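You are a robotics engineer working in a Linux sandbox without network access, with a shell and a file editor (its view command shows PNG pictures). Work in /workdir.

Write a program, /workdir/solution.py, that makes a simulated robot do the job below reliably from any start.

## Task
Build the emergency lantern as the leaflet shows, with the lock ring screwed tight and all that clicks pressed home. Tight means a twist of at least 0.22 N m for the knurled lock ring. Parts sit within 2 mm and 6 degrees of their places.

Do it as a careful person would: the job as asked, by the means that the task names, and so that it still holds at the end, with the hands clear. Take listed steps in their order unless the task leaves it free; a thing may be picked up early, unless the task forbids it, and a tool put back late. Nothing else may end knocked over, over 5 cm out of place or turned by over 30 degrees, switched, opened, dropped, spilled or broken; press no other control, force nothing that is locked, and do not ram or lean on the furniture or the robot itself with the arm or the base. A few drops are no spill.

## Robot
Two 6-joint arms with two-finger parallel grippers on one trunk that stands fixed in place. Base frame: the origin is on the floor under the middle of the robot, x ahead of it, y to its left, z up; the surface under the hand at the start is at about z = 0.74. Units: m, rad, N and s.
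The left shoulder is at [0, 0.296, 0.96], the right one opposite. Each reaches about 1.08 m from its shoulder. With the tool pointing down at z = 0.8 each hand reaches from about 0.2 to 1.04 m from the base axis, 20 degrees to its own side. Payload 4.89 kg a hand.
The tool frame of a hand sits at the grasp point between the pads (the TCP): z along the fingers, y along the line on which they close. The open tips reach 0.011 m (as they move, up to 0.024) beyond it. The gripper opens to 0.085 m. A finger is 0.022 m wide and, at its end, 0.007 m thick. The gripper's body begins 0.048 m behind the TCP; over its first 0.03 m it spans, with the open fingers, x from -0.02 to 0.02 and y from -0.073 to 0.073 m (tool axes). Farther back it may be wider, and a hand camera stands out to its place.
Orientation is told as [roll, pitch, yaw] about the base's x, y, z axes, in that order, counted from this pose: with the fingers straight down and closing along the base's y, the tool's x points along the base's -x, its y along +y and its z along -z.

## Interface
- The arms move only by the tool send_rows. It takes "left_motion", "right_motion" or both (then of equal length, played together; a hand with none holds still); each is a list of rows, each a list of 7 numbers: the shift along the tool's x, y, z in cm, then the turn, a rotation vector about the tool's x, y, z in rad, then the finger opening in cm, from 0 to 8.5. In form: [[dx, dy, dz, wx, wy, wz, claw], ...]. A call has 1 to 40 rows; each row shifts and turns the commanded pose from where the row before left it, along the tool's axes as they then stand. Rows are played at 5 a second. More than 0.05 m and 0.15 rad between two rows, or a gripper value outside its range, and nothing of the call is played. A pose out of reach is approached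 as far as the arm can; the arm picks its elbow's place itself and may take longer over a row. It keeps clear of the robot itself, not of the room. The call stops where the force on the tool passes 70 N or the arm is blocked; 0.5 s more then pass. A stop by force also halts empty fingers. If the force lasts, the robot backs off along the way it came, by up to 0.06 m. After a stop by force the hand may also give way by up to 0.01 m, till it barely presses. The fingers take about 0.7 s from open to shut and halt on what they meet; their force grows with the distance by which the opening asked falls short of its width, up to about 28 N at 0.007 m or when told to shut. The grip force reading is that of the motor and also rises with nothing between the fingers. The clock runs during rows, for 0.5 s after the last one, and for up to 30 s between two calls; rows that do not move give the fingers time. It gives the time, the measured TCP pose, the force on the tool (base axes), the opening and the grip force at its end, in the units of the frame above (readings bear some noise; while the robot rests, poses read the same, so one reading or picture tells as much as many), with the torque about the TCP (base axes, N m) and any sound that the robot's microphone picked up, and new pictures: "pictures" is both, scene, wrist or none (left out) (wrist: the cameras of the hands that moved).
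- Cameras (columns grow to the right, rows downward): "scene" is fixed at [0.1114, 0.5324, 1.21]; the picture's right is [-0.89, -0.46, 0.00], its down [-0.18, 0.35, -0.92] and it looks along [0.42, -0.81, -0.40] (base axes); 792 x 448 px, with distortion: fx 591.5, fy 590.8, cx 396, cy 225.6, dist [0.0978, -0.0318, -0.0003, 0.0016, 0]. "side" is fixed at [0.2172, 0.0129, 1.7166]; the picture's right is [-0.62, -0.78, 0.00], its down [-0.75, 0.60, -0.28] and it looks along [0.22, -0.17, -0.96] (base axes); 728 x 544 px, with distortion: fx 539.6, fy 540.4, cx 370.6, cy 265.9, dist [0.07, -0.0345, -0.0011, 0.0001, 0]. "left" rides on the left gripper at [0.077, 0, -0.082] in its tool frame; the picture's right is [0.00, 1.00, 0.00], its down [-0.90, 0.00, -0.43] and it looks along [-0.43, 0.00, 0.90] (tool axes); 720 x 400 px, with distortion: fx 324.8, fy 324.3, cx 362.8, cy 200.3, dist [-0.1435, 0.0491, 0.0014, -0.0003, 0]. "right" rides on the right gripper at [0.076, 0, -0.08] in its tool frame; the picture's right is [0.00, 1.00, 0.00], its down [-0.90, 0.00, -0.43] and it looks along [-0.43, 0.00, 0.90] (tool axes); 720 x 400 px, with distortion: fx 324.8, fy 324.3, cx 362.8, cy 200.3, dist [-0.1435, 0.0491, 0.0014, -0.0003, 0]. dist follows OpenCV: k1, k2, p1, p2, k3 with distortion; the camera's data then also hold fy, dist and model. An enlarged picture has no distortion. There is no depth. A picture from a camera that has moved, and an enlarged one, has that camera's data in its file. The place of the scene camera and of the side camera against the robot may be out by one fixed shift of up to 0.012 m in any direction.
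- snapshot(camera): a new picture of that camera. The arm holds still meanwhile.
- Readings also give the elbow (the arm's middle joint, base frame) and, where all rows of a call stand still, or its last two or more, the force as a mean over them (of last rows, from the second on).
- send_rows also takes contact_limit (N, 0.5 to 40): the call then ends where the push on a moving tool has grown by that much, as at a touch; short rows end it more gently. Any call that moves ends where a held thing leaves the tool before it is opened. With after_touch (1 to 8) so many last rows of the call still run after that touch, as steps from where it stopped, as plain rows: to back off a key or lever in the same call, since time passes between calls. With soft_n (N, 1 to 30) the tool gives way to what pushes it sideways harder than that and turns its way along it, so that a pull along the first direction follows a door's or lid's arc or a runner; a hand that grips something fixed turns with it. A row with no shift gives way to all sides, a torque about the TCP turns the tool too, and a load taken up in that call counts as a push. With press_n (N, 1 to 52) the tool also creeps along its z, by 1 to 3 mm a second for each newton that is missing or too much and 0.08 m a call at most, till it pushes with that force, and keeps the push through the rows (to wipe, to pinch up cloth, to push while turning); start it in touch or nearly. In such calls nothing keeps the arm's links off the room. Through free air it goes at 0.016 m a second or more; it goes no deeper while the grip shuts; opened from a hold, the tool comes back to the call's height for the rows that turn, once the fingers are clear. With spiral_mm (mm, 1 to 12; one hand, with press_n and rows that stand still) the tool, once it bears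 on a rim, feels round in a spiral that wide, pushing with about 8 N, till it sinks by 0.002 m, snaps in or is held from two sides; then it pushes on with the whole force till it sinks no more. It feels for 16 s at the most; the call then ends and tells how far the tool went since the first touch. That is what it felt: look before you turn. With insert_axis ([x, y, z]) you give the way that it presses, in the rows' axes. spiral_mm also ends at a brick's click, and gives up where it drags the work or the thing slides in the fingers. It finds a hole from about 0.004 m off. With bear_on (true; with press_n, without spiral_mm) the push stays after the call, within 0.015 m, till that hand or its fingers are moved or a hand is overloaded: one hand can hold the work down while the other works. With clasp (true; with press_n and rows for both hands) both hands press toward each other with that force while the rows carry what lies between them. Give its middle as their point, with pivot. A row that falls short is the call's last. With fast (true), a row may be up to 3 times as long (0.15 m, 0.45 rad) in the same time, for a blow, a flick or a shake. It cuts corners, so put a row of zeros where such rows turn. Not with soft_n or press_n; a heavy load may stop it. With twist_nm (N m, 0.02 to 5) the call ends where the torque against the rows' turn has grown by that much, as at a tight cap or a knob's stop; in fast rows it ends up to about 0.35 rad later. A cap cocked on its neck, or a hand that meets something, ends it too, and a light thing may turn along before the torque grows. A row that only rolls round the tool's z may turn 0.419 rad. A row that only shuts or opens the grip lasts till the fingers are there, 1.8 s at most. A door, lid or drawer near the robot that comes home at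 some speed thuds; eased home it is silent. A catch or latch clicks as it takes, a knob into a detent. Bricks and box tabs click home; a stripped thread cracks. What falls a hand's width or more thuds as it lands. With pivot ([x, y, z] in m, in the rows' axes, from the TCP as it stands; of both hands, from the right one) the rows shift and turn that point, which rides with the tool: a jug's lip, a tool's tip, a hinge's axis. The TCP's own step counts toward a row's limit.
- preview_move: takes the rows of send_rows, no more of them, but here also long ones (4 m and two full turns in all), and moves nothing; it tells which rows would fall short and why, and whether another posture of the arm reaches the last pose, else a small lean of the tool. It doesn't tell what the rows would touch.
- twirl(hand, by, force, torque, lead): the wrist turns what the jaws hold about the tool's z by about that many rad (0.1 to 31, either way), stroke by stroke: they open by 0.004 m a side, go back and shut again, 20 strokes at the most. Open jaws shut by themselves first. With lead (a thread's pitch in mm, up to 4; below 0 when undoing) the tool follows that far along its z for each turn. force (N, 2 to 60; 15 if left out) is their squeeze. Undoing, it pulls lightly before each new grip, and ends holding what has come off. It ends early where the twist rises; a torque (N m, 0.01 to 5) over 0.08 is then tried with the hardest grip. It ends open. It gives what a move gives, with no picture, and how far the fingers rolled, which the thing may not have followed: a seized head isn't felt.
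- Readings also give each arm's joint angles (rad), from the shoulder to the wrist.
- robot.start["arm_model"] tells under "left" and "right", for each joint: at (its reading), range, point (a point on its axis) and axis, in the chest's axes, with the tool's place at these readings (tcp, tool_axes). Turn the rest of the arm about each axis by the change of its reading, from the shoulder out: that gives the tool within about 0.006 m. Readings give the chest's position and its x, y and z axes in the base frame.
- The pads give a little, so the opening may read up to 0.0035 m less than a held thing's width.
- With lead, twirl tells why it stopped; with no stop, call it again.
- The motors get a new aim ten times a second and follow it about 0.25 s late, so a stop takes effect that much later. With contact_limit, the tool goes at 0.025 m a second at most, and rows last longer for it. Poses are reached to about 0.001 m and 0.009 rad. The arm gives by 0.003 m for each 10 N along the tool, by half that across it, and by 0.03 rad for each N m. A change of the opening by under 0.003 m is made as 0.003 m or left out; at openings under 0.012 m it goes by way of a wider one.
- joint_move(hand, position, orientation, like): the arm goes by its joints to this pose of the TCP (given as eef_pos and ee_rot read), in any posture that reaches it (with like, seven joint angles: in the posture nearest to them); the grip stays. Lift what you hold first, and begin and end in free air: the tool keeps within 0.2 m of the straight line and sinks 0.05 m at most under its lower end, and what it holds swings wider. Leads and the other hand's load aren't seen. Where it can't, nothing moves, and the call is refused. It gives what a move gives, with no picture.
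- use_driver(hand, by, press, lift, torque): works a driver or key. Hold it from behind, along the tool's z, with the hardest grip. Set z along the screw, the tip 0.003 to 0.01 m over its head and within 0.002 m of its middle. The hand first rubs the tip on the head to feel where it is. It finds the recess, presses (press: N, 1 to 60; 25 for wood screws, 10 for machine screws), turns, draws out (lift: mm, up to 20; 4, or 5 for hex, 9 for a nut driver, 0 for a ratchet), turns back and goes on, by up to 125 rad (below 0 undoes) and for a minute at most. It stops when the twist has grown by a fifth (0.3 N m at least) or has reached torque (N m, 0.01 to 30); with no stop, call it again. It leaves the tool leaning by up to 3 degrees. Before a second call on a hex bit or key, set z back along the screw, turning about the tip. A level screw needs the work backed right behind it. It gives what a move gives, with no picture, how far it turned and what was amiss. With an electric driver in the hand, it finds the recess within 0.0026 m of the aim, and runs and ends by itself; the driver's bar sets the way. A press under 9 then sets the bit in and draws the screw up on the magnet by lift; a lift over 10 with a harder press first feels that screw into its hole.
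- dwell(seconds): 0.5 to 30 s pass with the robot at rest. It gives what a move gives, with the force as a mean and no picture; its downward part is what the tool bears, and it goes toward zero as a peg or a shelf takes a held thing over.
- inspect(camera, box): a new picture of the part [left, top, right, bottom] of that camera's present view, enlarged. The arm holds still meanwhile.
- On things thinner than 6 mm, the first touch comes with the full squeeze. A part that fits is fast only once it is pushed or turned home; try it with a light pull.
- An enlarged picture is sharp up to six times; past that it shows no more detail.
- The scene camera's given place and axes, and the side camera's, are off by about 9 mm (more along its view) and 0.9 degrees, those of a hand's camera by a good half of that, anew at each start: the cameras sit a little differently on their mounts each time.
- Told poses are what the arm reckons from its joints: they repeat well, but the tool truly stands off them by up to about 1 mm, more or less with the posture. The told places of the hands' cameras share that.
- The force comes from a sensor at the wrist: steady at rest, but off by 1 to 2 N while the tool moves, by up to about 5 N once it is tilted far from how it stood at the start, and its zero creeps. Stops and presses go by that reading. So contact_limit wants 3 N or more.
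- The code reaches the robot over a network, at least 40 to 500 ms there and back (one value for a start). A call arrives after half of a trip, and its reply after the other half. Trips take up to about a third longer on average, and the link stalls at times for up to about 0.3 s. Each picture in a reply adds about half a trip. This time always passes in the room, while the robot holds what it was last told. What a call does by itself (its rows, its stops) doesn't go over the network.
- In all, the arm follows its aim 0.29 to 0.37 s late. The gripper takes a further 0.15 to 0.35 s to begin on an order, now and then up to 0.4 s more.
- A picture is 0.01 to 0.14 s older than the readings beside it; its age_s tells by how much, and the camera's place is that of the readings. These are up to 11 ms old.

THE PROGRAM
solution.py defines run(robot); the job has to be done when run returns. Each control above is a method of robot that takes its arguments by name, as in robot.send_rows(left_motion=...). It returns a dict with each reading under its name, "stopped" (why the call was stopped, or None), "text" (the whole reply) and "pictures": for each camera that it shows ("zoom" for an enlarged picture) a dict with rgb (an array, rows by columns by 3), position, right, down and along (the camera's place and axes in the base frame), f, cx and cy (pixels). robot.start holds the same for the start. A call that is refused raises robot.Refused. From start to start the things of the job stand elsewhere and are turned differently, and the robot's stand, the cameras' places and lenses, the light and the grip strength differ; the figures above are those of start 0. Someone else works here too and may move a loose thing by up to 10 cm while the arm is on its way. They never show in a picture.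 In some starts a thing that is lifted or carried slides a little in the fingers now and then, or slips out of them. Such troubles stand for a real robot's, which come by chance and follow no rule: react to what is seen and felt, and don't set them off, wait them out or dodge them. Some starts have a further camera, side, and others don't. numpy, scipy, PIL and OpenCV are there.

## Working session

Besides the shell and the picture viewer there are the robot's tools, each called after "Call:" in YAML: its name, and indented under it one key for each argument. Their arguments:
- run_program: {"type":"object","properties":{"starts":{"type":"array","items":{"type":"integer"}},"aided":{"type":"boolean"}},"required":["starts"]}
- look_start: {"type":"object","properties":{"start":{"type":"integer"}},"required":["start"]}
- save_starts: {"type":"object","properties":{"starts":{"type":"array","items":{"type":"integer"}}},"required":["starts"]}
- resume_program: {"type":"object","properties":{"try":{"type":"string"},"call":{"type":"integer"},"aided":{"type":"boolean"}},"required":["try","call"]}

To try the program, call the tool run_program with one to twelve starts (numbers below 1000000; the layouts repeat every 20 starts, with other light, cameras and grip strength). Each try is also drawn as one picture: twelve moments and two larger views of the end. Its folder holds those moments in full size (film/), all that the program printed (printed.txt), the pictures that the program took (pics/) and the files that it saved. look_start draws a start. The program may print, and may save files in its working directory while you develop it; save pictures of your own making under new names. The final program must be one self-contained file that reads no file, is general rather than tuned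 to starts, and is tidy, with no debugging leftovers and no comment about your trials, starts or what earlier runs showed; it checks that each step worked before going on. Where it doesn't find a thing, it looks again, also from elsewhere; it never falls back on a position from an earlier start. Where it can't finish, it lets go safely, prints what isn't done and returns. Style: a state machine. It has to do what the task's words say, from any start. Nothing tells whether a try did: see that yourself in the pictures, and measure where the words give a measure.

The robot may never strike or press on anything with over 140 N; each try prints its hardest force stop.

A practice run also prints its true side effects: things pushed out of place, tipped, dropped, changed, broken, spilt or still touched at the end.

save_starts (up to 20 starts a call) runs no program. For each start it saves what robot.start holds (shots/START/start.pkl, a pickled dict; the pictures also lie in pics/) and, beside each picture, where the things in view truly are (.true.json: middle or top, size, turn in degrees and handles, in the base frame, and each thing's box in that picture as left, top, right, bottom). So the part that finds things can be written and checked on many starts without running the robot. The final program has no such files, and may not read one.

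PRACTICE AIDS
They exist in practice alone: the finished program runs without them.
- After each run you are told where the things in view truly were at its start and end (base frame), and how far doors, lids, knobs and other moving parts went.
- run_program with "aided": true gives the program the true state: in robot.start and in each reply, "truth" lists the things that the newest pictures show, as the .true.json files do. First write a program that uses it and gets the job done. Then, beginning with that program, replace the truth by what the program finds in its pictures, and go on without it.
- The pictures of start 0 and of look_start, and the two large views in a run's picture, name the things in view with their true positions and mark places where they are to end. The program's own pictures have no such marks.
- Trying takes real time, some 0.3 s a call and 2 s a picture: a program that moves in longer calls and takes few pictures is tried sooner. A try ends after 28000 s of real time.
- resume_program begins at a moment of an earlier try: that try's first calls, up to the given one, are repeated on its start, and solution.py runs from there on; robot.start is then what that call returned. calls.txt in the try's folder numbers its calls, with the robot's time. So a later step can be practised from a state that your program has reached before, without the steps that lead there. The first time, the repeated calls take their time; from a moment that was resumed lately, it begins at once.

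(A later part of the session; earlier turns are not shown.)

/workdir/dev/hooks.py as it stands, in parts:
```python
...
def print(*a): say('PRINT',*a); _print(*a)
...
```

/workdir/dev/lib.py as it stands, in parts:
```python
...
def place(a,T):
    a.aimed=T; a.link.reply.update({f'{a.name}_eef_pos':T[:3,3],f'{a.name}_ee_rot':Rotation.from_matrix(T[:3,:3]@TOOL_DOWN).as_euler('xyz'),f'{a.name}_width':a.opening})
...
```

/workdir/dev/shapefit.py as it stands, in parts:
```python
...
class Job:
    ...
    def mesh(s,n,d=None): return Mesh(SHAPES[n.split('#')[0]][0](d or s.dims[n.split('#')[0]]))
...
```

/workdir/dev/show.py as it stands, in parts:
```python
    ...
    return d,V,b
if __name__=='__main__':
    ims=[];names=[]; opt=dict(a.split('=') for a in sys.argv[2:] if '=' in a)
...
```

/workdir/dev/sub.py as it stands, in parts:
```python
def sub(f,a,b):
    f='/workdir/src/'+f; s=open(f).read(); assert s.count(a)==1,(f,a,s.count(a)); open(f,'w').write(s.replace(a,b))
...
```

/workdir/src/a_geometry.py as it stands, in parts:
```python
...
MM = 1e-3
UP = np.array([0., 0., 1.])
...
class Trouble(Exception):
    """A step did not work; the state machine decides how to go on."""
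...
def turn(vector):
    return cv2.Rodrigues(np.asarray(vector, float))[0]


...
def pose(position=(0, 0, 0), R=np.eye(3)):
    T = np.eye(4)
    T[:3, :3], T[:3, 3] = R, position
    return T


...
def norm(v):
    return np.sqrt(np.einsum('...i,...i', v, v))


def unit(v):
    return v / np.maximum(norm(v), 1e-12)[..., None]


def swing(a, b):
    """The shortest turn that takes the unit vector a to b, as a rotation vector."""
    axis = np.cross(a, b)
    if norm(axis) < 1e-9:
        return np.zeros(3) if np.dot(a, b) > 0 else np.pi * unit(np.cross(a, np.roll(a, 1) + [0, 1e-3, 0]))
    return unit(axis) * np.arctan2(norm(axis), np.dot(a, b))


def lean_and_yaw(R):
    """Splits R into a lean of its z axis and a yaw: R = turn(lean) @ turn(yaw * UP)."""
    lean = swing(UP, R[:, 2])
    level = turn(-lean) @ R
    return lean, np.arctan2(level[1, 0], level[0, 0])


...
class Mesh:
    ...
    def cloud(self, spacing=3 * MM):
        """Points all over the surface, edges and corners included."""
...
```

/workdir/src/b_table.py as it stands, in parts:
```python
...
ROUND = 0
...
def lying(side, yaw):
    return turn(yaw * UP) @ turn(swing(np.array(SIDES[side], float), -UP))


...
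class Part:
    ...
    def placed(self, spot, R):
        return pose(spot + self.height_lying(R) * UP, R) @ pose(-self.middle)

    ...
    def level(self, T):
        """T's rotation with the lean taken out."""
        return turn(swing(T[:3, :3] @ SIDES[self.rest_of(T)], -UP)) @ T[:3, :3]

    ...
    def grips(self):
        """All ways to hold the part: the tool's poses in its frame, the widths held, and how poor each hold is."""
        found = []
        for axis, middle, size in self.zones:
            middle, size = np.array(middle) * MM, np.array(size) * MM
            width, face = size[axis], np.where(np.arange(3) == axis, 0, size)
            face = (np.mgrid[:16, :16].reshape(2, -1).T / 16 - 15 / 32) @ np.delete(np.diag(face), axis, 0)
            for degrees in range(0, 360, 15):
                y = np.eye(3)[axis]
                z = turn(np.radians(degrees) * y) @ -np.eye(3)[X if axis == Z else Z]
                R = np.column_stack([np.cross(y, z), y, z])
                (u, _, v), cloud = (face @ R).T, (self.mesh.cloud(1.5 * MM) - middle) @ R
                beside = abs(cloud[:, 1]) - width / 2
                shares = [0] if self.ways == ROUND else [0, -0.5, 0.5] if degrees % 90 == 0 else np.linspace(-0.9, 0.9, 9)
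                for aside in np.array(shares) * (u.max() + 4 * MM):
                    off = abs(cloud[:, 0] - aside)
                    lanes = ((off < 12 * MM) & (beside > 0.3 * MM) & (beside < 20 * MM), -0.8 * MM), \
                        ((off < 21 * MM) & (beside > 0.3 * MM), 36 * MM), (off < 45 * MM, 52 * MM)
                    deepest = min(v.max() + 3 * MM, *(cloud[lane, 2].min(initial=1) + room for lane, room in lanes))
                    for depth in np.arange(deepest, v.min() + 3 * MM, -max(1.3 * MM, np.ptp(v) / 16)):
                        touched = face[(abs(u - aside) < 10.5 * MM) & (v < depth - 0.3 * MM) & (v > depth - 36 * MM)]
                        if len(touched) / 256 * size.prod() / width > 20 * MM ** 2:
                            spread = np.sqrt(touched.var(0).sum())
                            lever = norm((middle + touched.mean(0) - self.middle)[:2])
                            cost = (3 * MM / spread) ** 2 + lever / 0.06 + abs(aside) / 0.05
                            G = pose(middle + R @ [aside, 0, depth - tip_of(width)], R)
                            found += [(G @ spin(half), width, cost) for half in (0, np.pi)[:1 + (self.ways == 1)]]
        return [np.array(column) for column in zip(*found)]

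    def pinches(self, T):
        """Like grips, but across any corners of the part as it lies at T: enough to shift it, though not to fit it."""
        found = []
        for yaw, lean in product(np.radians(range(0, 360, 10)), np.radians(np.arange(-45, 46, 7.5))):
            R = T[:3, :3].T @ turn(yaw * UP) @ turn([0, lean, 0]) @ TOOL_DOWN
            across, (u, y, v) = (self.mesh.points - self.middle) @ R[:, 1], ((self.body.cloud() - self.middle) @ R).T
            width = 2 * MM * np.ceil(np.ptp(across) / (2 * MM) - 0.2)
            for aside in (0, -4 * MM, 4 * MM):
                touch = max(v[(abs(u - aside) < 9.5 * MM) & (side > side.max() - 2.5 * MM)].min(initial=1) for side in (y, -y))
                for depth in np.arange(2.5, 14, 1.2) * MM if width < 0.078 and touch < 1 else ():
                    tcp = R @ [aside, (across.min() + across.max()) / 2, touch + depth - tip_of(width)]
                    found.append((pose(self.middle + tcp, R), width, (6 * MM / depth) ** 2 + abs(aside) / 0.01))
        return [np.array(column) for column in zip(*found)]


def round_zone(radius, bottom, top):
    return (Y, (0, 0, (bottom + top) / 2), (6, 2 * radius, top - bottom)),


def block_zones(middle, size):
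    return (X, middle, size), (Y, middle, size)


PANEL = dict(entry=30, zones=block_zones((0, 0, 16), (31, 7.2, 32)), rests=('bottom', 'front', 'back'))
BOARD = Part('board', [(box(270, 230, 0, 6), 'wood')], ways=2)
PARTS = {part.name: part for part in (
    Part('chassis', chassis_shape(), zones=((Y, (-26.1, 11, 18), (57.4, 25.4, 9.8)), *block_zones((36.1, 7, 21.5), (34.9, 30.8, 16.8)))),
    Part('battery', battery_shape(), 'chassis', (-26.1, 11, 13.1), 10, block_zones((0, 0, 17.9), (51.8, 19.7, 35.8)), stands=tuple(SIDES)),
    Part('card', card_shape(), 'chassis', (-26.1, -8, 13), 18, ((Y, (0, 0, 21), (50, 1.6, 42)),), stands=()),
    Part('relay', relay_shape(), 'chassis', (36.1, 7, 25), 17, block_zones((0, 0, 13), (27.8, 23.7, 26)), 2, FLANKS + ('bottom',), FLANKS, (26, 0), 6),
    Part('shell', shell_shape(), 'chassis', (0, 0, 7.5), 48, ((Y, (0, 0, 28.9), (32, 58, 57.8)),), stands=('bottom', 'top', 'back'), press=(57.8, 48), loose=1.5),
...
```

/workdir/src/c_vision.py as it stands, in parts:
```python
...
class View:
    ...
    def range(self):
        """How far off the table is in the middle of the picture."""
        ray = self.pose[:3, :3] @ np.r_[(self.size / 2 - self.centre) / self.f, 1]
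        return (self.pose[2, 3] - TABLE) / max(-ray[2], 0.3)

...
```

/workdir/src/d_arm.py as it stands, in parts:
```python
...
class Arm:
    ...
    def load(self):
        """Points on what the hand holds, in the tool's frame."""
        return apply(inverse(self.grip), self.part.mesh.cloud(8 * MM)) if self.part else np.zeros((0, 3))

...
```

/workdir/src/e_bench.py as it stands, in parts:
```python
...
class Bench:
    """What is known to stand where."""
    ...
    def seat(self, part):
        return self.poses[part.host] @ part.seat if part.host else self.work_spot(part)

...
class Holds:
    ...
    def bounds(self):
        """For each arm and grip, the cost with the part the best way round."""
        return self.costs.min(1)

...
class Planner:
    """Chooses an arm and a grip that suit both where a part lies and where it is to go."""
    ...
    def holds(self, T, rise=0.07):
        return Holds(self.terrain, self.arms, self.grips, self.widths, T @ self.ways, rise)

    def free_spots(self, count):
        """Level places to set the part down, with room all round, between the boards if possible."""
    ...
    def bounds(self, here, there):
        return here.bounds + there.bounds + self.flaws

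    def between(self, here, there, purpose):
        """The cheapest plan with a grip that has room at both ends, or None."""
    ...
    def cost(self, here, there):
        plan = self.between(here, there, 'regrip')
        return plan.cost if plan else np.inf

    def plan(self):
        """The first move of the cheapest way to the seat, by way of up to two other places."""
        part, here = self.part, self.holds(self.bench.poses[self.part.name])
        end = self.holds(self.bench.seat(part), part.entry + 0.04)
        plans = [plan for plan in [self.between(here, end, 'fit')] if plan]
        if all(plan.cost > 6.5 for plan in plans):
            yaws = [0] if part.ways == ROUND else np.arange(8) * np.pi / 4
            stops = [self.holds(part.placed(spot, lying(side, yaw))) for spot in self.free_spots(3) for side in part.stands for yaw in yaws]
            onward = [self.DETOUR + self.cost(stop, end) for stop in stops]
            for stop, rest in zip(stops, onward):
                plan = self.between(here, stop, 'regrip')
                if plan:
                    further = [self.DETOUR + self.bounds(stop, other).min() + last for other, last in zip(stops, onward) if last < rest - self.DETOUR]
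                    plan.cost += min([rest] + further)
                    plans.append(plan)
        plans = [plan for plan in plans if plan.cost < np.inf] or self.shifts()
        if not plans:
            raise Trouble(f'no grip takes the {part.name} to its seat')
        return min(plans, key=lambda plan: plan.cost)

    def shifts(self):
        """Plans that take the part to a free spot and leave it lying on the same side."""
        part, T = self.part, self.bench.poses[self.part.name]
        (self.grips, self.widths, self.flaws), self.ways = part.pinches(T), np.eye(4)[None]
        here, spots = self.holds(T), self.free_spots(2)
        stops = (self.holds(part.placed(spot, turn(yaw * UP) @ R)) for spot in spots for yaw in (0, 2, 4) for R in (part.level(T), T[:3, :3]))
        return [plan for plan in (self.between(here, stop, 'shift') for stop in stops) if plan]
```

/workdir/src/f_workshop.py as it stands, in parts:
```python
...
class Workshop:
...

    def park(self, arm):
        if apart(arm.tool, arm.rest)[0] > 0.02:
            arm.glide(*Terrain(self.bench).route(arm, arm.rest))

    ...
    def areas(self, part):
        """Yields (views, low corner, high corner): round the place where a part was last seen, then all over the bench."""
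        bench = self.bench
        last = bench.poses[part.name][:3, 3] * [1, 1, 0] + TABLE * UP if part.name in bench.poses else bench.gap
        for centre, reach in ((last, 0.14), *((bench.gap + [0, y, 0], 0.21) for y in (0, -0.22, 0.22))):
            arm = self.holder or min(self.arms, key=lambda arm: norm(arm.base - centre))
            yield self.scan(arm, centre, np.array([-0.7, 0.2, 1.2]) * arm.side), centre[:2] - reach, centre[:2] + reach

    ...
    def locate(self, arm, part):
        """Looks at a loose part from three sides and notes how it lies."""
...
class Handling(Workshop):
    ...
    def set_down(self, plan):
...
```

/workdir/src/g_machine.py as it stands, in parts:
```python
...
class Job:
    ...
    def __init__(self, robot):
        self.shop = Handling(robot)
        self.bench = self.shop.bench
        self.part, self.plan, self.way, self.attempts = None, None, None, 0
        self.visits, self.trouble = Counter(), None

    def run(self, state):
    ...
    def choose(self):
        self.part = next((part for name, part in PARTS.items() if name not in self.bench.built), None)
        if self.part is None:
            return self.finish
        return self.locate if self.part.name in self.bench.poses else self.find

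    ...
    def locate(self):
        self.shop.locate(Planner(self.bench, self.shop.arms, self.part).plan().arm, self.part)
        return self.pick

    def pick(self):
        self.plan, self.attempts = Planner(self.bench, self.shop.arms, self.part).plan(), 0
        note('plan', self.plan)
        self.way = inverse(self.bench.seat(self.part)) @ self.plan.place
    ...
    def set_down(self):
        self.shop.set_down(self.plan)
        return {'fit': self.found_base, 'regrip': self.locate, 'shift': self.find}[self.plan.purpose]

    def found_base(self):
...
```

View /tmp/a.png

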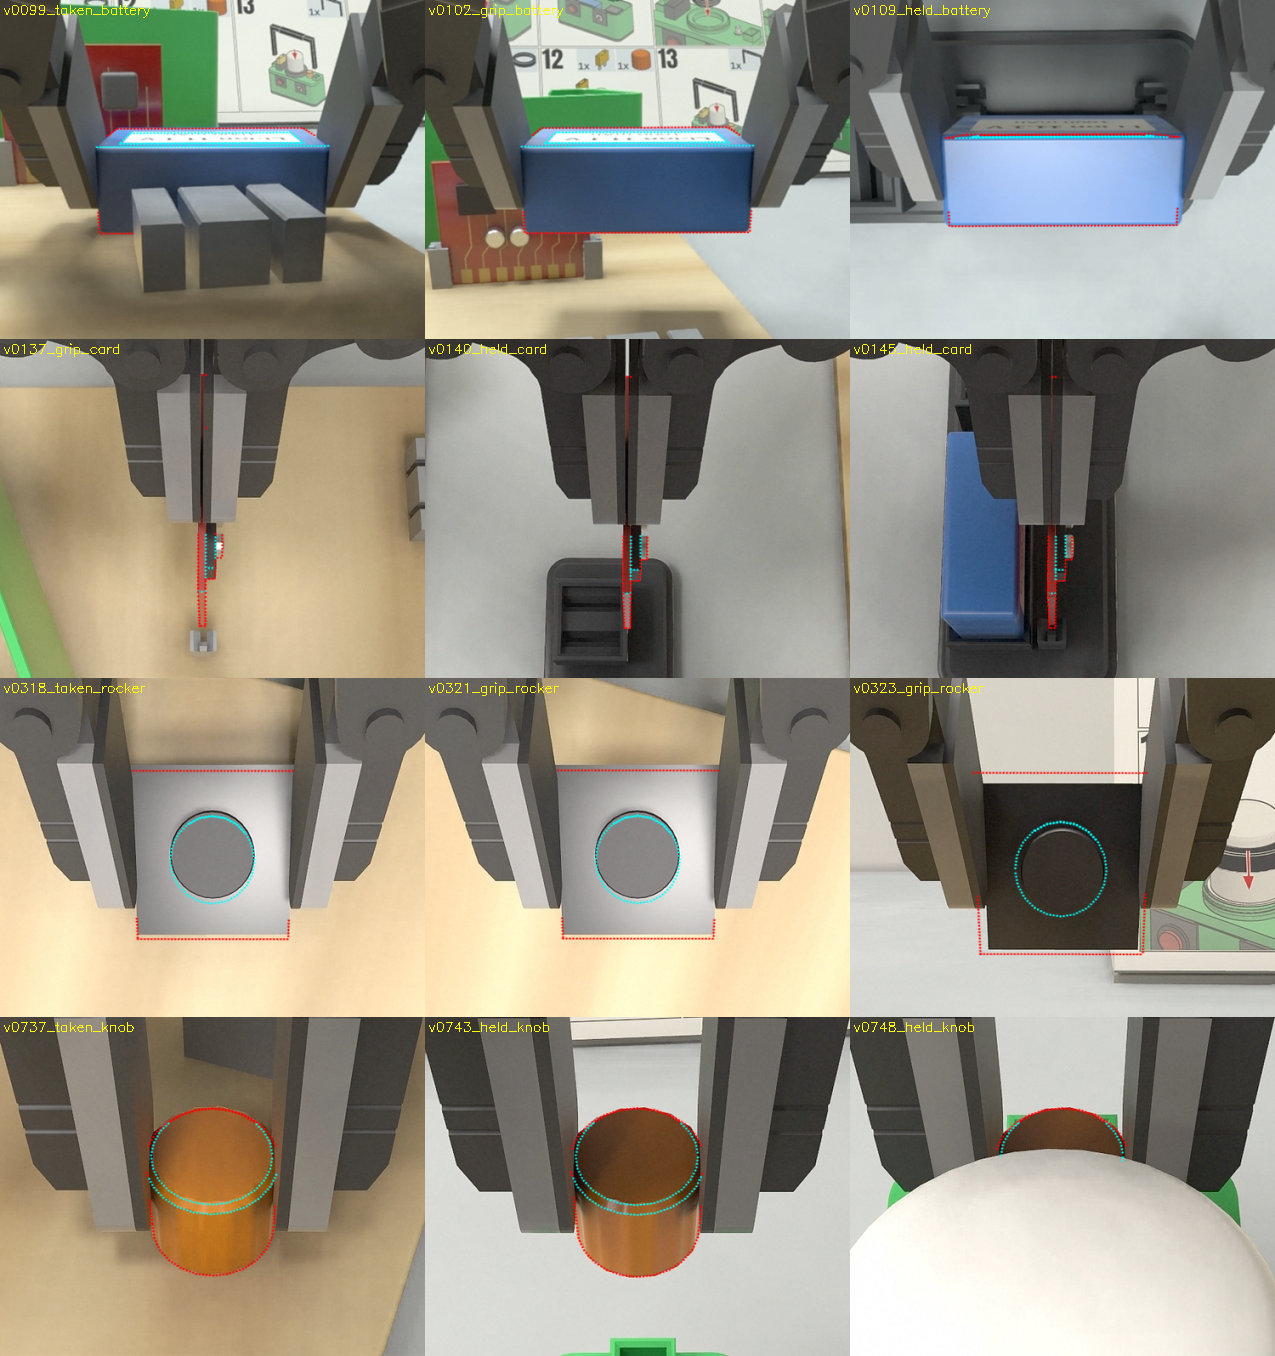

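```bash
cd /workdir; cat /tmp/t11.py; cat dev/lib.py | cut -c1-220; sed -n 1,223p src/a_geometry.py | grep -n "def \|^class \|^[A-Z]" | cut -c1-140; python3 - <<'E'
import json,glob
d=json.load(open(sorted(glob.glob('/workdir/shots/*/pics/*right.true.json'))[0]))
print(str(d)[:900])
E
```

```text
exec(open('/workdir/dev/lib.py').read())
class L: pass
link=L(); link.robot=L(); link.robot.start=link.reply=pickle.load(open('/workdir/shots/0/start.pkl','rb'))
arms=[Arm(link,n) for n in('left','right')]

t=time.time(); print({n:len(p.grips[0]) for n,p in PARTS.items()},time.time()-t)
for s in map(int,sys.argv[1:]):
    b=Bench(); b.boards=pickle.load(open(f'/tmp/boards{s}.pkl','rb')); b.poses=pickle.load(open(f'/tmp/found{s}.pkl','rb')); row=[]; t0=time.time()
    for n,p in PARTS.items():
        P=Planner(b,arms,p)
        goal=pose(b.gap+[-.07,0.01,0]) if n=='chassis' else b.seat(p)
        try:
            pl=P.plan(); T=b.poses[n]@pl.grip
            row.append(f"{n[:4]}:{pl.arm.name[0]}{dict(fit='',regrip='*',shift='#')[pl.purpose]} {pl.cost:.1f} w{pl.width*1000:.0f} g{pl.gap*1000:.0f} t{np.degrees(np.arccos(-T[2,2])):.0f}/{np.degrees(np.arccos(-(pl.place@pl.grip)[2,2].clip(-1,1))):.0f};")
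        except Trouble as e: row.append(n+':FAIL;')
        b.poses[n]=goal
    print(s,*row,f'{time.time()-t0:.0f}s',flush=True)
"""dev helper: loads the src modules and survey logs"""
import glob,pickle,sys,os,time
os.environ.setdefault('OMP_NUM_THREADS','1'); os.environ.setdefault('OPENBLAS_NUM_THREADS','1')
for f in sorted(glob.glob('/workdir/src/*.py')): exec(compile(open(f).read(),f,'exec'))
cv2.setNumThreads(1)
np.set_printoptions(suppress=True,linewidth=200,precision=2)
def survey(s):
    L,tr=pickle.load(open(glob.glob(f'/workdir/runs/00[678]_start{s}/log.pkl')[0],'rb'))
    cams={h:Camera() for h in('left','right')}
    return [View(e['rgb'],e['f'],e['c'],e['tool'],e['width'],cams[e['h']]) for e in L],cams,tr
def draw(view,things,blockers=(),img=None,gamma=0.8):
    img=(255*(view.rgb[:,:,::-1]/255.)**gamma).astype(np.uint8).copy() if img is None else img
    for m,T in things:
        e=Edges(view,m,T,[b for b in blockers if b[0] is not m],most=1200)
        for (u,v),o in zip(view.project(apply(T,e.points)),e.outline): cv2.circle(img,(int(u*16),int(v*16)),10,(0,0,255) if o else (255,255,0),-1,cv2.LINE_AA,4)
    return img
def montage(ims,out,cols=2,sc=1,names=None):
    ims=[cv2.resize(i[::-1,::-1],None,fx=sc,fy=sc,interpolation=cv2.INTER_AREA) for i in ims]
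    for i,n in zip(ims,names or []): cv2.putText(i,str(n),(3,14),0,0.45,(0,255,255),1)
    H=max(i.shape[0] for i in ims);W=max(i.shape[1] for i in ims); M=np.zeros((-(-len(ims)//cols)*H,cols*W,3),np.uint8)
    for k,i in enumerate(ims): M[k//cols*H:k//cols*H+i.shape[0],k%cols*W:k%cols*W+i.shape[1]]=i
    cv2.imwrite(out,M)
def tw(T): return np.r_[T[:3,3],turn_vector(T[:3,:3])]*1000
def calibrated(s):
    V,cams,tr=survey(s); cache=f'/tmp/cal{s}.pkl'
    if os.path.exists(cache):
        for h,(m,g) in pickle.load(open(cache,'rb')).items(): cams[h].mount,cams[h].grey=m,g
        return renew(V),cams,tr
    for h,k in(('left',0),('right',4)):
        cams[h].balance(V[k+3].rgb)
        q=cams[h].calibrate(V[k:k+3])
        if q<.7: print('poor calibration',s,h,q)
    pickle.dump({h:(c.mount,c.grey) for h,c in cams.items()},open(cache,'wb'))
    return renew(V),cams,tr
def truth_of(tr,n): return [v for k,v in tr.items() if n in k.split() or ' ' in n and n in k][0]
def crops(V,part,T,others=(),n=3,px=260,extra=None):
    out=[]; c=apply(T,part.mesh.middle)
    for v in V:
        uv=v.project(c)
        if v.inside(uv,10) and len(out)<n and not v.hidden(apply(inverse(v.pose),c)[None],v.faces(v.hand))[0]:
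            r=part.mesh.radius*v.scale(c)*1.25; k=px/(2*r)
            w=View(cv2.warpAffine(v.rgb,np.array([[k,0,px/2-k*uv[0]],[0,k,px/2-k*uv[1]]]),(px,px),flags=cv2.INTER_CUBIC),v.f*k,(v.centre-uv)*k+px/2,v.tool,.085,v.camera)
            w.hand=v.hand; out.append(draw(w,[(part.mesh,T)],[*v.hand,*others],gamma=.7))
    return out+[np.zeros((px,px,3),np.uint8)]*(n-len(out))
def truth_pose(tr,n):
    t=truth_of(tr,n); T=pose(t['centre'])@spin(np.radians(t['yaw']))@pose(-PARTS[n].mesh.middle)
    if n=='deck': T[2,3]=t['foot_top_z'][1]-.0272
    return T
def detail(S,T):
    m=S.part.mesh; vs=S.showing(T); return np.round([*edge_support(m,T,vs,S.blockers),tone_support(m,T,vs,S.blockers)],2)

def renew(V):
    for v in V: v.pose=v.tool@v.camera.mount; v.from_room=inverse(v.pose); v.maps={}
    return V

def state(f):
    """loads a pickled Job offline; the arms stand at their aimed poses"""
    class L: pass
    link=L(); link.reply={}; link.clicks=0
    class U(pickle.Unpickler):
        def persistent_load(self,p): return PARTS[p[1]] if p[0]=='part' else link if p[0]=='link' else None
    def rev(o,memo):
        if id(o) in memo: return memo[id(o)]
        if type(o) is dict and '__cls' in o:
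            n=memo[id(o)]=object.__new__(globals()[o['__cls']]); n.__dict__.update({k:rev(v,memo) for k,v in o.items() if k!='__cls'}); return n
        if type(o) in(list,tuple): n=memo[id(o)]=type(o)(rev(v,memo) for v in o); return n
        return o
    job=rev(U(open(f,'rb')).load()[0],{})
    for a in job.shop.arms: place(a,a.aimed)
    return job
def place(a,T):
    a.aimed=T; a.link.reply.update({f'{a.name}_eef_pos':T[:3,3],f'{a.name}_ee_rot':Rotation.from_matrix(T[:3,:3]@TOOL_DOWN).as_euler('xyz'),f'{a.name}_width':a.opening})
def note(*a): pass
3:The hand cameras are calibrated on the finger pads, the parts are found by fitting their
5:Lengths are metres, except in the shape and grip tables, which are millimetres.
18:MM = 1e-3
19:UP = np.array([0., 0., 1.])
20:TOOL_DOWN = np.diag([-1., 1., -1.])
21:TABLE = 0.74
22:BOARD_TOP = TABLE + 6 * MM
23:WIDE_OPEN = 85 * MM
26:class Trouble(Exception):
30:class Missing(Trouble):
33:    def __init__(self, part):
38:def first(entry):
44:def turn(vector):
48:def turn_vector(R):
52:def pose(position=(0, 0, 0), R=np.eye(3)):
58:def twist(T):
62:def spin(angle):
66:def hand_down(position, yaw=0.):
70:def shifted(T, shift):
76:def raised(T, height):
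80:def inverse(T):
84:def apply(T, points):
88:def norm(v):
92:def unit(v):
96:def swing(a, b):
104:def lean_and_yaw(R):
111:def wrapped(angle):
115:def apart(A, B):
122:def rect(width, depth, radius=0, x=0, y=0):
131:def circle(radius, x=0, y=0, n=32):
136:def loft(*levels, capped=True):
145:def box(width, depth, bottom, top, x=0, y=0, radius=0):
150:def lathe(*profile, x=0, y=0, n=32, capped=True):
154:def socket(outer, inner, bottom, top, floor, x=0, y=0, lead=1.2):
160:def facing(solid):
165:class Mesh:
168:    def __init__(self, solids):
197:    def fronts(self, eye):
201:    def cloud(self, spacing=3 * MM):
213:    def spots(self):
{'time_s': 0.0, 'things': [{'name': 'lantern chassis', 'centre': [0.57, -0.201, 0.755], 'size': [0.138, 0.058, 0.031], 'yaw': -88.0, 'tilt': 0, 'foot_top_z': [0.74, 0.771], 'box': [483, 208, 596, 261]}, {'name': 'blue battery block', 'centre': [0.595, 0.147, 0.763], 'size': [0.052, 0.02, 0.036], 'yaw': -125.0, 'tilt': 12, 'foot_top_z': [0.74, 0.786]}, {'name': 'red driver card', 'centre': [0.513, -0.017, 0.767], 'size': [0.05, 0.006, 0.042], 'yaw': -93.0, 'tilt': 2, 'foot_top_z': [0.746, 0.788], 'box': [679, 193, 730, 208]}, {'name': 'rocker switch panel', 'centre': [0.421, 0.076, 0.762], 'size': [0.031, 0.017, 0.032], 'yaw': 109.0, 'tilt': 0, 'foot_top_z': [0.746, 0.778]}, {'name': 'charging jack panel', 'centre': [0.552, -0.002, 0.762], 'size': [0.031, 0.015, 0.032], 'yaw': 76.0, 'tilt': 0, 'foot_top_z': [0.746, 0.778], 'box': [674, 215, 723, 238]}, {'name': 'finned diode block', 'cent
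```

```bash
cd /workdir; cp -r src /tmp/src_run026; python3 - <<'E'
exec(open('/workdir/dev/sub.py').read())
sub('b_table.py',"shares = [0] if self.ways == ROUND else [0, -0.5, 0.5] if degrees % 90 == 0 else np.linspace(-0.9, 0.9, 9)",
"shares = [0, -0.5, 0.5] if degrees % 90 == 0 or self.ways == ROUND else np.linspace(-0.9, 0.9, 9)")
sub('b_table.py',"""def round_zone(radius, bottom, top):
    return (Y, (0, 0, (bottom + top) / 2), (6, 2 * radius, top - bottom)),
""","""def round_part(radius, bottom, top):
    return dict(zones=((Y, (0, 0, (bottom + top) / 2), (6, 2 * radius, top - bottom)),), ways=ROUND, stands=('bottom', 'front'))
""")
s=open('/workdir/src/b_table.py').read()
import re
s=re.sub(r"round_zone\(([^)]*)\), ROUND",r"**round_part(\1)",s)
open('/workdir/src/b_table.py','w').write(s)
sub('b_table.py',"np.radians(np.arange(-45, 46, 7.5))","np.radians(np.arange(-60, 61, 7.5))")
sub('b_table.py',"""18, ((Y, (0, 0, 21), (50, 1.6, 42)),), stands=()),""","""18,
         (*block_zones((0, 0, 21), (50, 1.6, 42)), (X, (11.5, -3.05, 28.5), (11.3, 4.5, 10.8))), stands=()),""")
sub('b_table.py',"rests=('bottom', 'front', 'back'))","rests=('bottom', 'front', 'back'), stands=('bottom', 'front', 'back'))")
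between('e_bench.py',"    def plan(self):","        return [plan for plan in (self.between(here, stop, 'shift') for stop in stops) if plan]",'''    def plan(self, shifted_before=False):
        """The first move of the cheapest way to the seat, by way of up to two other places, or None."""
        part, here = self.part, self.holds(self.bench.poses[self.part.name])
        end = self.holds(self.bench.seat(part), part.entry + 0.04)
        plans = [plan for plan in [self.between(here, end, 'fit')] if plan]
        if all(plan.cost > 6.5 for plan in plans):
            turns = [lying(side, k * np.pi / 4) for side in part.stands for k in range(1 if (part.ways, side) == (ROUND, 'bottom') else 8)]
            stops = [self.holds(part.placed(spot, R)) for spot in self.free_spots(3) for R in turns]
            onward = [self.DETOUR + self.cost(stop, end) for stop in stops]
            for stop, rest in zip(stops, onward):
                plan = self.between(here, stop, 'regrip')
                if plan:
                    further = [self.DETOUR + self.bounds(stop, other).min() + last
                               for other, last in zip(stops, onward) if last < rest - self.DETOUR]
                    plan.cost += min([rest] + further)
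                    plans.append(plan)
        plans = [plan for plan in plans if plan.cost < np.inf] or self.shifts(shifted_before)
        return min(plans, key=lambda plan: plan.cost, default=None)

    def shifts(self, tipping):
        """Plans that take the part to a free spot, and leave it on the same side or tip it as far toward upright as can be."""
        part, T = self.part, self.bench.poses[self.part.name]
        (self.grips, self.widths, self.flaws), self.ways = part.pinches(T), np.eye(4)[None]
        here, spots, plans = self.holds(T), self.free_spots(2), []
        turns = [part.level(T), T[:3, :3]]
        if tipping:
            yaw = lean_and_yaw(turn(swing(T[:3, np.argmax(abs(T[2, :3]))], UP)) @ T[:3, :3])[1]
            tipped = [turn(angle * turn((yaw + k * np.pi / 4) * UP)[:, 0]) @ T[:3, :3] for k in range(8) for angle in (0.8, 1.4, 1.75, 2.05)]
            turns = sorted(tipped, key=lambda R: -R[2, 2])[:12] + turns
        for R, spot, yaw in product(turns, spots, (0, 2, 4)):
            plans.append(self.between(here, self.holds(part.placed(spot, turn(yaw * UP) @ R)), 'shift'))
            if plans[-1] and tipping:
                plans[-1].cost -= 10 * R[2, 2]
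        return [plan for plan in plans if plan]
''')
E
tail -8 src/e_bench.py; cat dev/sub.py
```

```text
            tipped = [turn(angle * turn((yaw + k * np.pi / 4) * UP)[:, 0]) @ T[:3, :3] for k in range(8) for angle in (0.8, 1.4, 1.75, 2.05)]
            turns = sorted(tipped, key=lambda R: -R[2, 2])[:12] + turns
        for R, spot, yaw in product(turns, spots, (0, 2, 4)):
            plans.append(self.between(here, self.holds(part.placed(spot, turn(yaw * UP) @ R)), 'shift'))
            if plans[-1] and tipping:
                plans[-1].cost -= 10 * R[2, 2]
        return [plan for plan in plans if plan]
        return [plan for plan in (self.between(here, stop, 'shift') for stop in stops) if plan]
def sub(f,a,b):
    f='/workdir/src/'+f; s=open(f).read(); assert s.count(a)==1,(f,a,s.count(a)); open(f,'w').write(s.replace(a,b))
def between(f,a,b,new):
    """replaces from a up to (not including) b"""
    f='/workdir/src/'+f; s=open(f).read(); assert s.count(a)==1,(f,a,s.count(a)); i=s.index(a); j=s.index(b,i+1) if b else len(s); open(f,'w').write(s[:i]+new+s[j:])
```

```bash
cd /workdir; sed -i '$d' src/e_bench.py; python3 - <<'E'
exec(open('/workdir/dev/sub.py').read())
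sub('e_bench.py',"""            yaw = lean_and_yaw(turn(swing(T[:3, np.argmax(abs(T[2, :3]))], UP)) @ T[:3, :3])[1]
            tipped = [turn(angle * turn((yaw + k * np.pi / 4) * UP)[:, 0]) @ T[:3, :3] for k in range(8) for angle in (0.8, 1.4, 1.75, 2.05)]
""","""            axis = unit(T[:3, np.argmin(abs(T[2, :3]))] * [1, 1, 0])
            tipped = [turn(angle * turn(k * np.pi / 4 * UP) @ axis) @ T[:3, :3] for k in range(8) for angle in (0.8, 1.4, 1.75, 2.05)]
""")
sub('g_machine.py',"""        self.shop.locate(Planner(self.bench, self.shop.arms, self.part).plan().arm, self.part)
        return self.pick

    def pick(self):
        self.plan, self.attempts = Planner(self.bench, self.shop.arms, self.part).plan(), 0
""","""        plan = self.planned()
        self.shop.locate(plan.arm if plan else self.shop.nearest(self.bench.poses[self.part.name][:3, 3]), self.part)
        return self.pick

    def planned(self):
        return Planner(self.bench, self.shop.arms, self.part).plan(self.shifted)

    def pick(self):
        self.plan, self.attempts = self.planned(), 0
        if not self.plan:
            raise Trouble(f'no grip takes the {self.part.name} to its seat')
""")
sub('g_machine.py',"""        self.shop.set_down(self.plan)
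        return {""","""        self.shop.set_down(self.plan)
        self.shifted = self.plan.purpose == 'shift' and self.plan.place is not self.plan.origin
        return {""")
sub('g_machine.py',"""        self.visits, self.trouble = Counter(), None
""","""        self.visits, self.trouble, self.shifted = Counter(), None, False
""")
sub('g_machine.py',"""        self.part = next((part""","""        self.shifted = False
        self.part = next((part""")
sub('f_workshop.py',"""    def park(self, arm):""","""    def nearest(self, point):
        return min(self.arms, key=lambda arm: norm(arm.base - point))

    def park(self, arm):""")
sub('f_workshop.py',"self.holder or min(self.arms, key=lambda arm: norm(arm.base - centre))","self.holder or self.nearest(centre)")
E
cat > /tmp/t30.py <<'E'
exec(open('/workdir/dev/lib.py').read())
class L: pass
link=L(); link.robot=L(); link.robot.start=link.reply=pickle.load(open('/workdir/shots/0/start.pkl','rb'))
arms=[Arm(link,n) for n in('left','right')]
def stable(p):
    H=ConvexHull(p.mesh.points); com=p.body.cloud(2*MM).mean(0); out=[]
    for e in H.equations:
        n=e[:3]; on=p.mesh.points[abs(p.mesh.points@n+e[3])<0.2*MM]
        R=turn(swing(n,-UP)); q=((on-com)@R.T)[:,:2]
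        try: h=ConvexHull(q); m=-h.equations[:,2].max()
        except Exception: continue
        key=np.array([np.hypot(n[0],n[1]),0,n[2]]) if p.ways==ROUND else abs(n)*[1,1,0]+n*[0,0,1] if p.ways==2 else n
        if m>(0.3 if p.ways==ROUND else 1.5)*MM and all(key@k<.97 for k,_ in out): out.append((key,R))
    return out
if __name__=='__main__':
  s=int(sys.argv[1]); rng=np.random.default_rng(s)
  b=Bench(); b.boards=pickle.load(open(f'/tmp/boards{s}.pkl','rb')); b.poses=pickle.load(open(f'/tmp/found{s}.pkl','rb'))
  for n,p in PARTS.items():
    goal=pose(b.gap+[-.07,0.01,0]) if n=='chassis' else b.seat(p)
    if len(sys.argv)<3 or n in sys.argv[2:]:
      row=[];t0=time.time()
      for key,R in stable(p):
        spot=Planner(b,arms,p).free_spots(2)[0]
        b.poses[n]=p.placed(spot,turn(rng.uniform(0,6.3)*UP)@R); txt=f'{key.round(1)}'.replace(' ','',1); sh=False
        for k in range(4):
            pl=Planner(b,arms,p).plan(sh)
            if not pl: txt+=' NONE'; break
            T=b.poses[n]@pl.grip
            txt+=f" {pl.arm.name[0]}{dict(fit='',regrip='*',shift='#')[pl.purpose]}{pl.cost:.0f}w{pl.width*1000:.0f}t{np.degrees(np.arccos(-T[2,2].clip(-1,1))):.0f}/{np.degrees(np.arccos(-(pl.place@pl.grip)[2,2].clip(-1,1))):.0f}"
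            if pl.purpose=='fit': break
            b.poses[n]=pl.place
            if sh and pl.purpose=='shift': txt+=f' tilt{np.degrees(np.arccos(pl.place[2,2])):.0f}'; break
            sh=pl.purpose=='shift'
        row.append(txt)
      print(n,f'{time.time()-t0:.0f}s',' | '.join(row),flush=True)
    b.poses[n]=goal; b.built.append(n)
E
(python3 /tmp/t30.py 100 > /tmp/o1 2>&1 & python3 /tmp/t30.py 107 > /tmp/o2 2>&1; wait); cut -c1-420 /tmp/o1 /tmp/o2
```

```text
chassis 5s [0.0. 1.] l#0w62t0/0 r#-1w62t60/57 tilt63 | [-0. -0.8  0.6] NONE | [-0.  1.   0.3] NONE | [0.  0. -1.] r1w25t0/0
battery 10s [-0. 1.  0.] r2w52t45/45 | [-1.-0. -0.] l3w20t30/60 | [-0.-0.  1.] r*7w20t45/45 r2w20t45/45 | [0.  0. -1.] r0w20t0/0 | [1. -0.  0.] r2w20t45/45 | [0. -1. -0.] l*5w52t0/0 r2w52t45/45
card 5s [-0.-1.  0.] r#3w46t0/0 r#-5w52t45/35 tilt10 | [-0. 1.  0.] NONE
relay 4s [0.1. 0.] r3w28t30/60 | [1.0. 0.] r5w24t30/60 | [0.0. 1.] r*7w24t45/45 r2w24t45/45 | [0.  0. -1.] r0w24t0/0
shell 5s [-0.-1.  0.] r#0w60t0/0 r#0w60t0/0 tilt90 | [-1.-0. -0.] r*6w58t30/60 l0w58t0/0 | [1.0. 0.] r2w58t45/45 | [0.  0. -1.] l0w58t0/0 | [-0.-0.  1.] r#0w60t0/0 l#-1w60t60/57 tilt63 | [0.1. 0.] NONE
rocker 6s [1. -0. -0.] l4w7t30/60 | [-0.-0. -1.] r1w7t0/0 | [-1. 0.  0.] r4w7t30/60 | [-0. 0.  1.] r*11w31t30/60 r*6w31t45/45 l1w7t0/0 | [0.  1. -0.] r*7w31t30/60 l1w7t0/0 | [-0.-1. -0.] r*6w31t45/45 r1w7t0/0
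jack 8s [1. -0. -0.] r5w7t30/60 | [-0.-0. -1.] r1w7t0/0 | [-1. 0.  0.] l4w7t45/45 | [-0. 0.  1.] r*11w31t45/45 l*6w31t45/45 l1w7t0/0 | [0. -1. -0.] r*9w31t1/0 l*7w31t30/60 l1w7t0/0 | [0.  1. -0.] r*7w31t30/60 r1w7t0/0
Traceback (most recent call last):
  File "/tmp/t30.py", line 26, in <module>
    pl=Planner(b,arms,p).plan(sh)
  File "/workdir/src/e_bench.py", line 248, in plan
    plans = [plan for plan in plans if plan.cost < np.inf] or self.shifts(shifted_before)
                                                              ~~~~~~~~~~~^^^^^^^^^^^^^^^^
  File "/workdir/src/e_bench.py", line 254, in shifts
    (self.grips, self.widths, self.flaws), self.ways = part.pinches(T), np.eye(4)[None]
    ^^^^^^^^^^^^^^^^^^^^^^^^^^^^^^^^^^^^^
ValueError: not enough values to unpack (expected 3, got 0)
Traceback (most recent call last):
  File "/tmp/t30.py", line 26, in <module>
    pl=Planner(b,arms,p).plan(sh)
  File "/workdir/src/e_bench.py", line 248, in plan
    plans = [plan for plan in plans if plan.cost < np.inf] or self.shifts(shifted_before)
                                                              ~~~~~~~~~~~^^^^^^^^^^^^^^^^
  File "/workdir/src/e_bench.py", line 254, in shifts
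    (self.grips, self.widths, self.flaws), self.ways = part.pinches(T), np.eye(4)[None]
    ^^^^^^^^^^^^^^^^^^^^^^^^^^^^^^^^^^^^^
ValueError: not enough values to unpack (expected 3, got 0)
```

```bash
cd /workdir; python3 - <<'E'
exec(open('/workdir/dev/sub.py').read())
sub('e_bench.py',"""        (self.grips, self.widths, self.flaws), self.ways = part.pinches(T), np.eye(4)[None]
""","""        (self.grips, self.widths, self.flaws), self.ways = part.pinches(T) or part.grips, np.eye(4)[None]
""")
E
(python3 /tmp/t30.py 100 deck diode reflector dome ring fuse knob handle > /tmp/o1 2>&1 & python3 /tmp/t30.py 107 chassis card shell deck diode reflector dome ring fuse knob handle > /tmp/o2 2>&1; wait); cut -c1-420 /tmp/o1 /tmp/o2
```

```text
deck 3s [0.1 -0.   1. ] l#0w62t0/0 r#-0w62t45/55 tilt75 | [-1. -0.   0.1] r4w58t35/60 | [1.  -0.   0.1] r3w34t50/45 | [0.  0. -1.] r0w58t0/0
diode 5s [0.30.  1. ] r*12w34t45/30 l*7w34t45/45 r2w34t0/0 | [1.0. 0.] r*7w34t31/60 r2w34t0/0 | [0.  0. -1.] r2w34t0/0 | [0.0. 1.] l*12w34t45/45 r*7w34t45/45 r2w34t0/0
reflector 2s [1.0. 0.] r3w36t34/60 | [0.  0. -1.] r0w36t0/0 | [0.0. 1.] r*8w36t45/45 r2w36t45/45
dome 3s [1.0. 0.] r3w43t33/60 | [0.  0. -1.] l0w43t0/0 | [0.0. 1.] r*8w43t60/30 r2w43t45/45
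ring 1s [1.  0. -0.] r4w58t34/60 | [0.  0. -1.] r1w58t0/0 | [0.0. 1.] l*10w58t30/60 r3w58t45/45
fuse 7s [0.1. 0.] r3w9t45/45 | [1.0. 0.] r4w29t60/30 | [0.0. 1.] r#0w30t0/0 r#1w10t52/48 tilt80
knob 3s [1.0. 0.] l*12w18t8/0 r*10w18t30/60 r2w18t30/30 | [0.  0. -1.] r2w18t30/30 | [0.0. 1.] r*16w18t45/45 r*10w18t30/60 r2w18t30/30
handle 1s [1.  0. -0.] r2w14t45/45 | [0.  1. -0.] r3w8t29/60 | [0.0. 1.] l*10w8t45/45 l3w8t30/60 | [0.  0. -1.] r0w14t0/0
chassis 5s [0.0. 1.] NONE | [-0. -0.8  0.6] l#9w56t38/38 l#15w56t38/38 tilt126 | [-0.  1.   0.3] r#3w44t0/0 r#5w44t0/0 tilt106 | [0.  0. -1.] l1w25t0/0
card 5s [-0.-1.  0.] r#2w46t0/0 l#-5w54t45/35 tilt10 | [-0. 1.  0.] NONE
shell 12s [-0.-1.  0.] r#0w58t0/0 r#0w58t0/0 tilt90 | [-1.-0. -0.] r2w58t45/45 | [1.0. 0.] r#0w58t0/0 l#-8w74t45/39 tilt10 | [0.  0. -1.] r0w58t0/0 | [-0.-0.  1.] r#0w64t8/8 r#-1w62t60/57 tilt63 | [0.1. 0.] r#0w58t0/0 r#0w58t0/0 tilt90
deck 3s [0.1 -0.   1. ] r#0w58t5/0 r#10w58t0/0 tilt180 | [-1. -0.   0.1] r*7w58t35/60 l0w58t0/0 | [1.  -0.   0.1] r3w34t50/45 | [0.  0. -1.] r0w58t0/0
diode 6s [0.30.  1. ] r*12w34t31/45 l*7w34t45/45 l2w34t0/0 | [1.0. 0.] l*7w34t30/60 l2w34t0/0 | [0.  0. -1.] r2w34t0/0 | [0.0. 1.] r*12w34t45/45 l*7w34t45/45 l2w34t0/0
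reflector 2s [1.0. 0.] l3w36t45/45 | [0.  0. -1.] r0w36t0/0 | [0.0. 1.] l*8w36t45/45 r2w36t45/45
dome 3s [1.0. 0.] r3w43t36/60 | [0.  0. -1.] r0w43t0/0 | [0.0. 1.] r*8w43t60/30 r2w43t45/45
ring 1s [1.  0. -0.] r4w58t32/60 | [0.  0. -1.] r1w58t0/0 | [0.0. 1.] r*10w58t45/45 r3w58t45/45
fuse 8s [0.1. 0.] r3w9t45/45 | [1.0. 0.] r*7w29t0/0 l4w29t60/30 | [0.0. 1.] r#0w30t0/0 r#-1w10t60/58 tilt63
knob 3s [1.0. 0.] r*11w18t8/0 l*9w18t30/60 r2w18t0/0 | [0.  0. -1.] r2w18t0/0 | [0.0. 1.] r*15w18t45/45 r*9w18t30/60 r2w18t0/0
handle 3s [1.  0. -0.] r#1w66t30/30 r#-6w20t23/58 tilt10 | [0.  1. -0.] r3w8t29/60 | [0.0. 1.] r*10w8t60/30 r3w8t30/60 | [0.  0. -1.] r0w14t0/0
```

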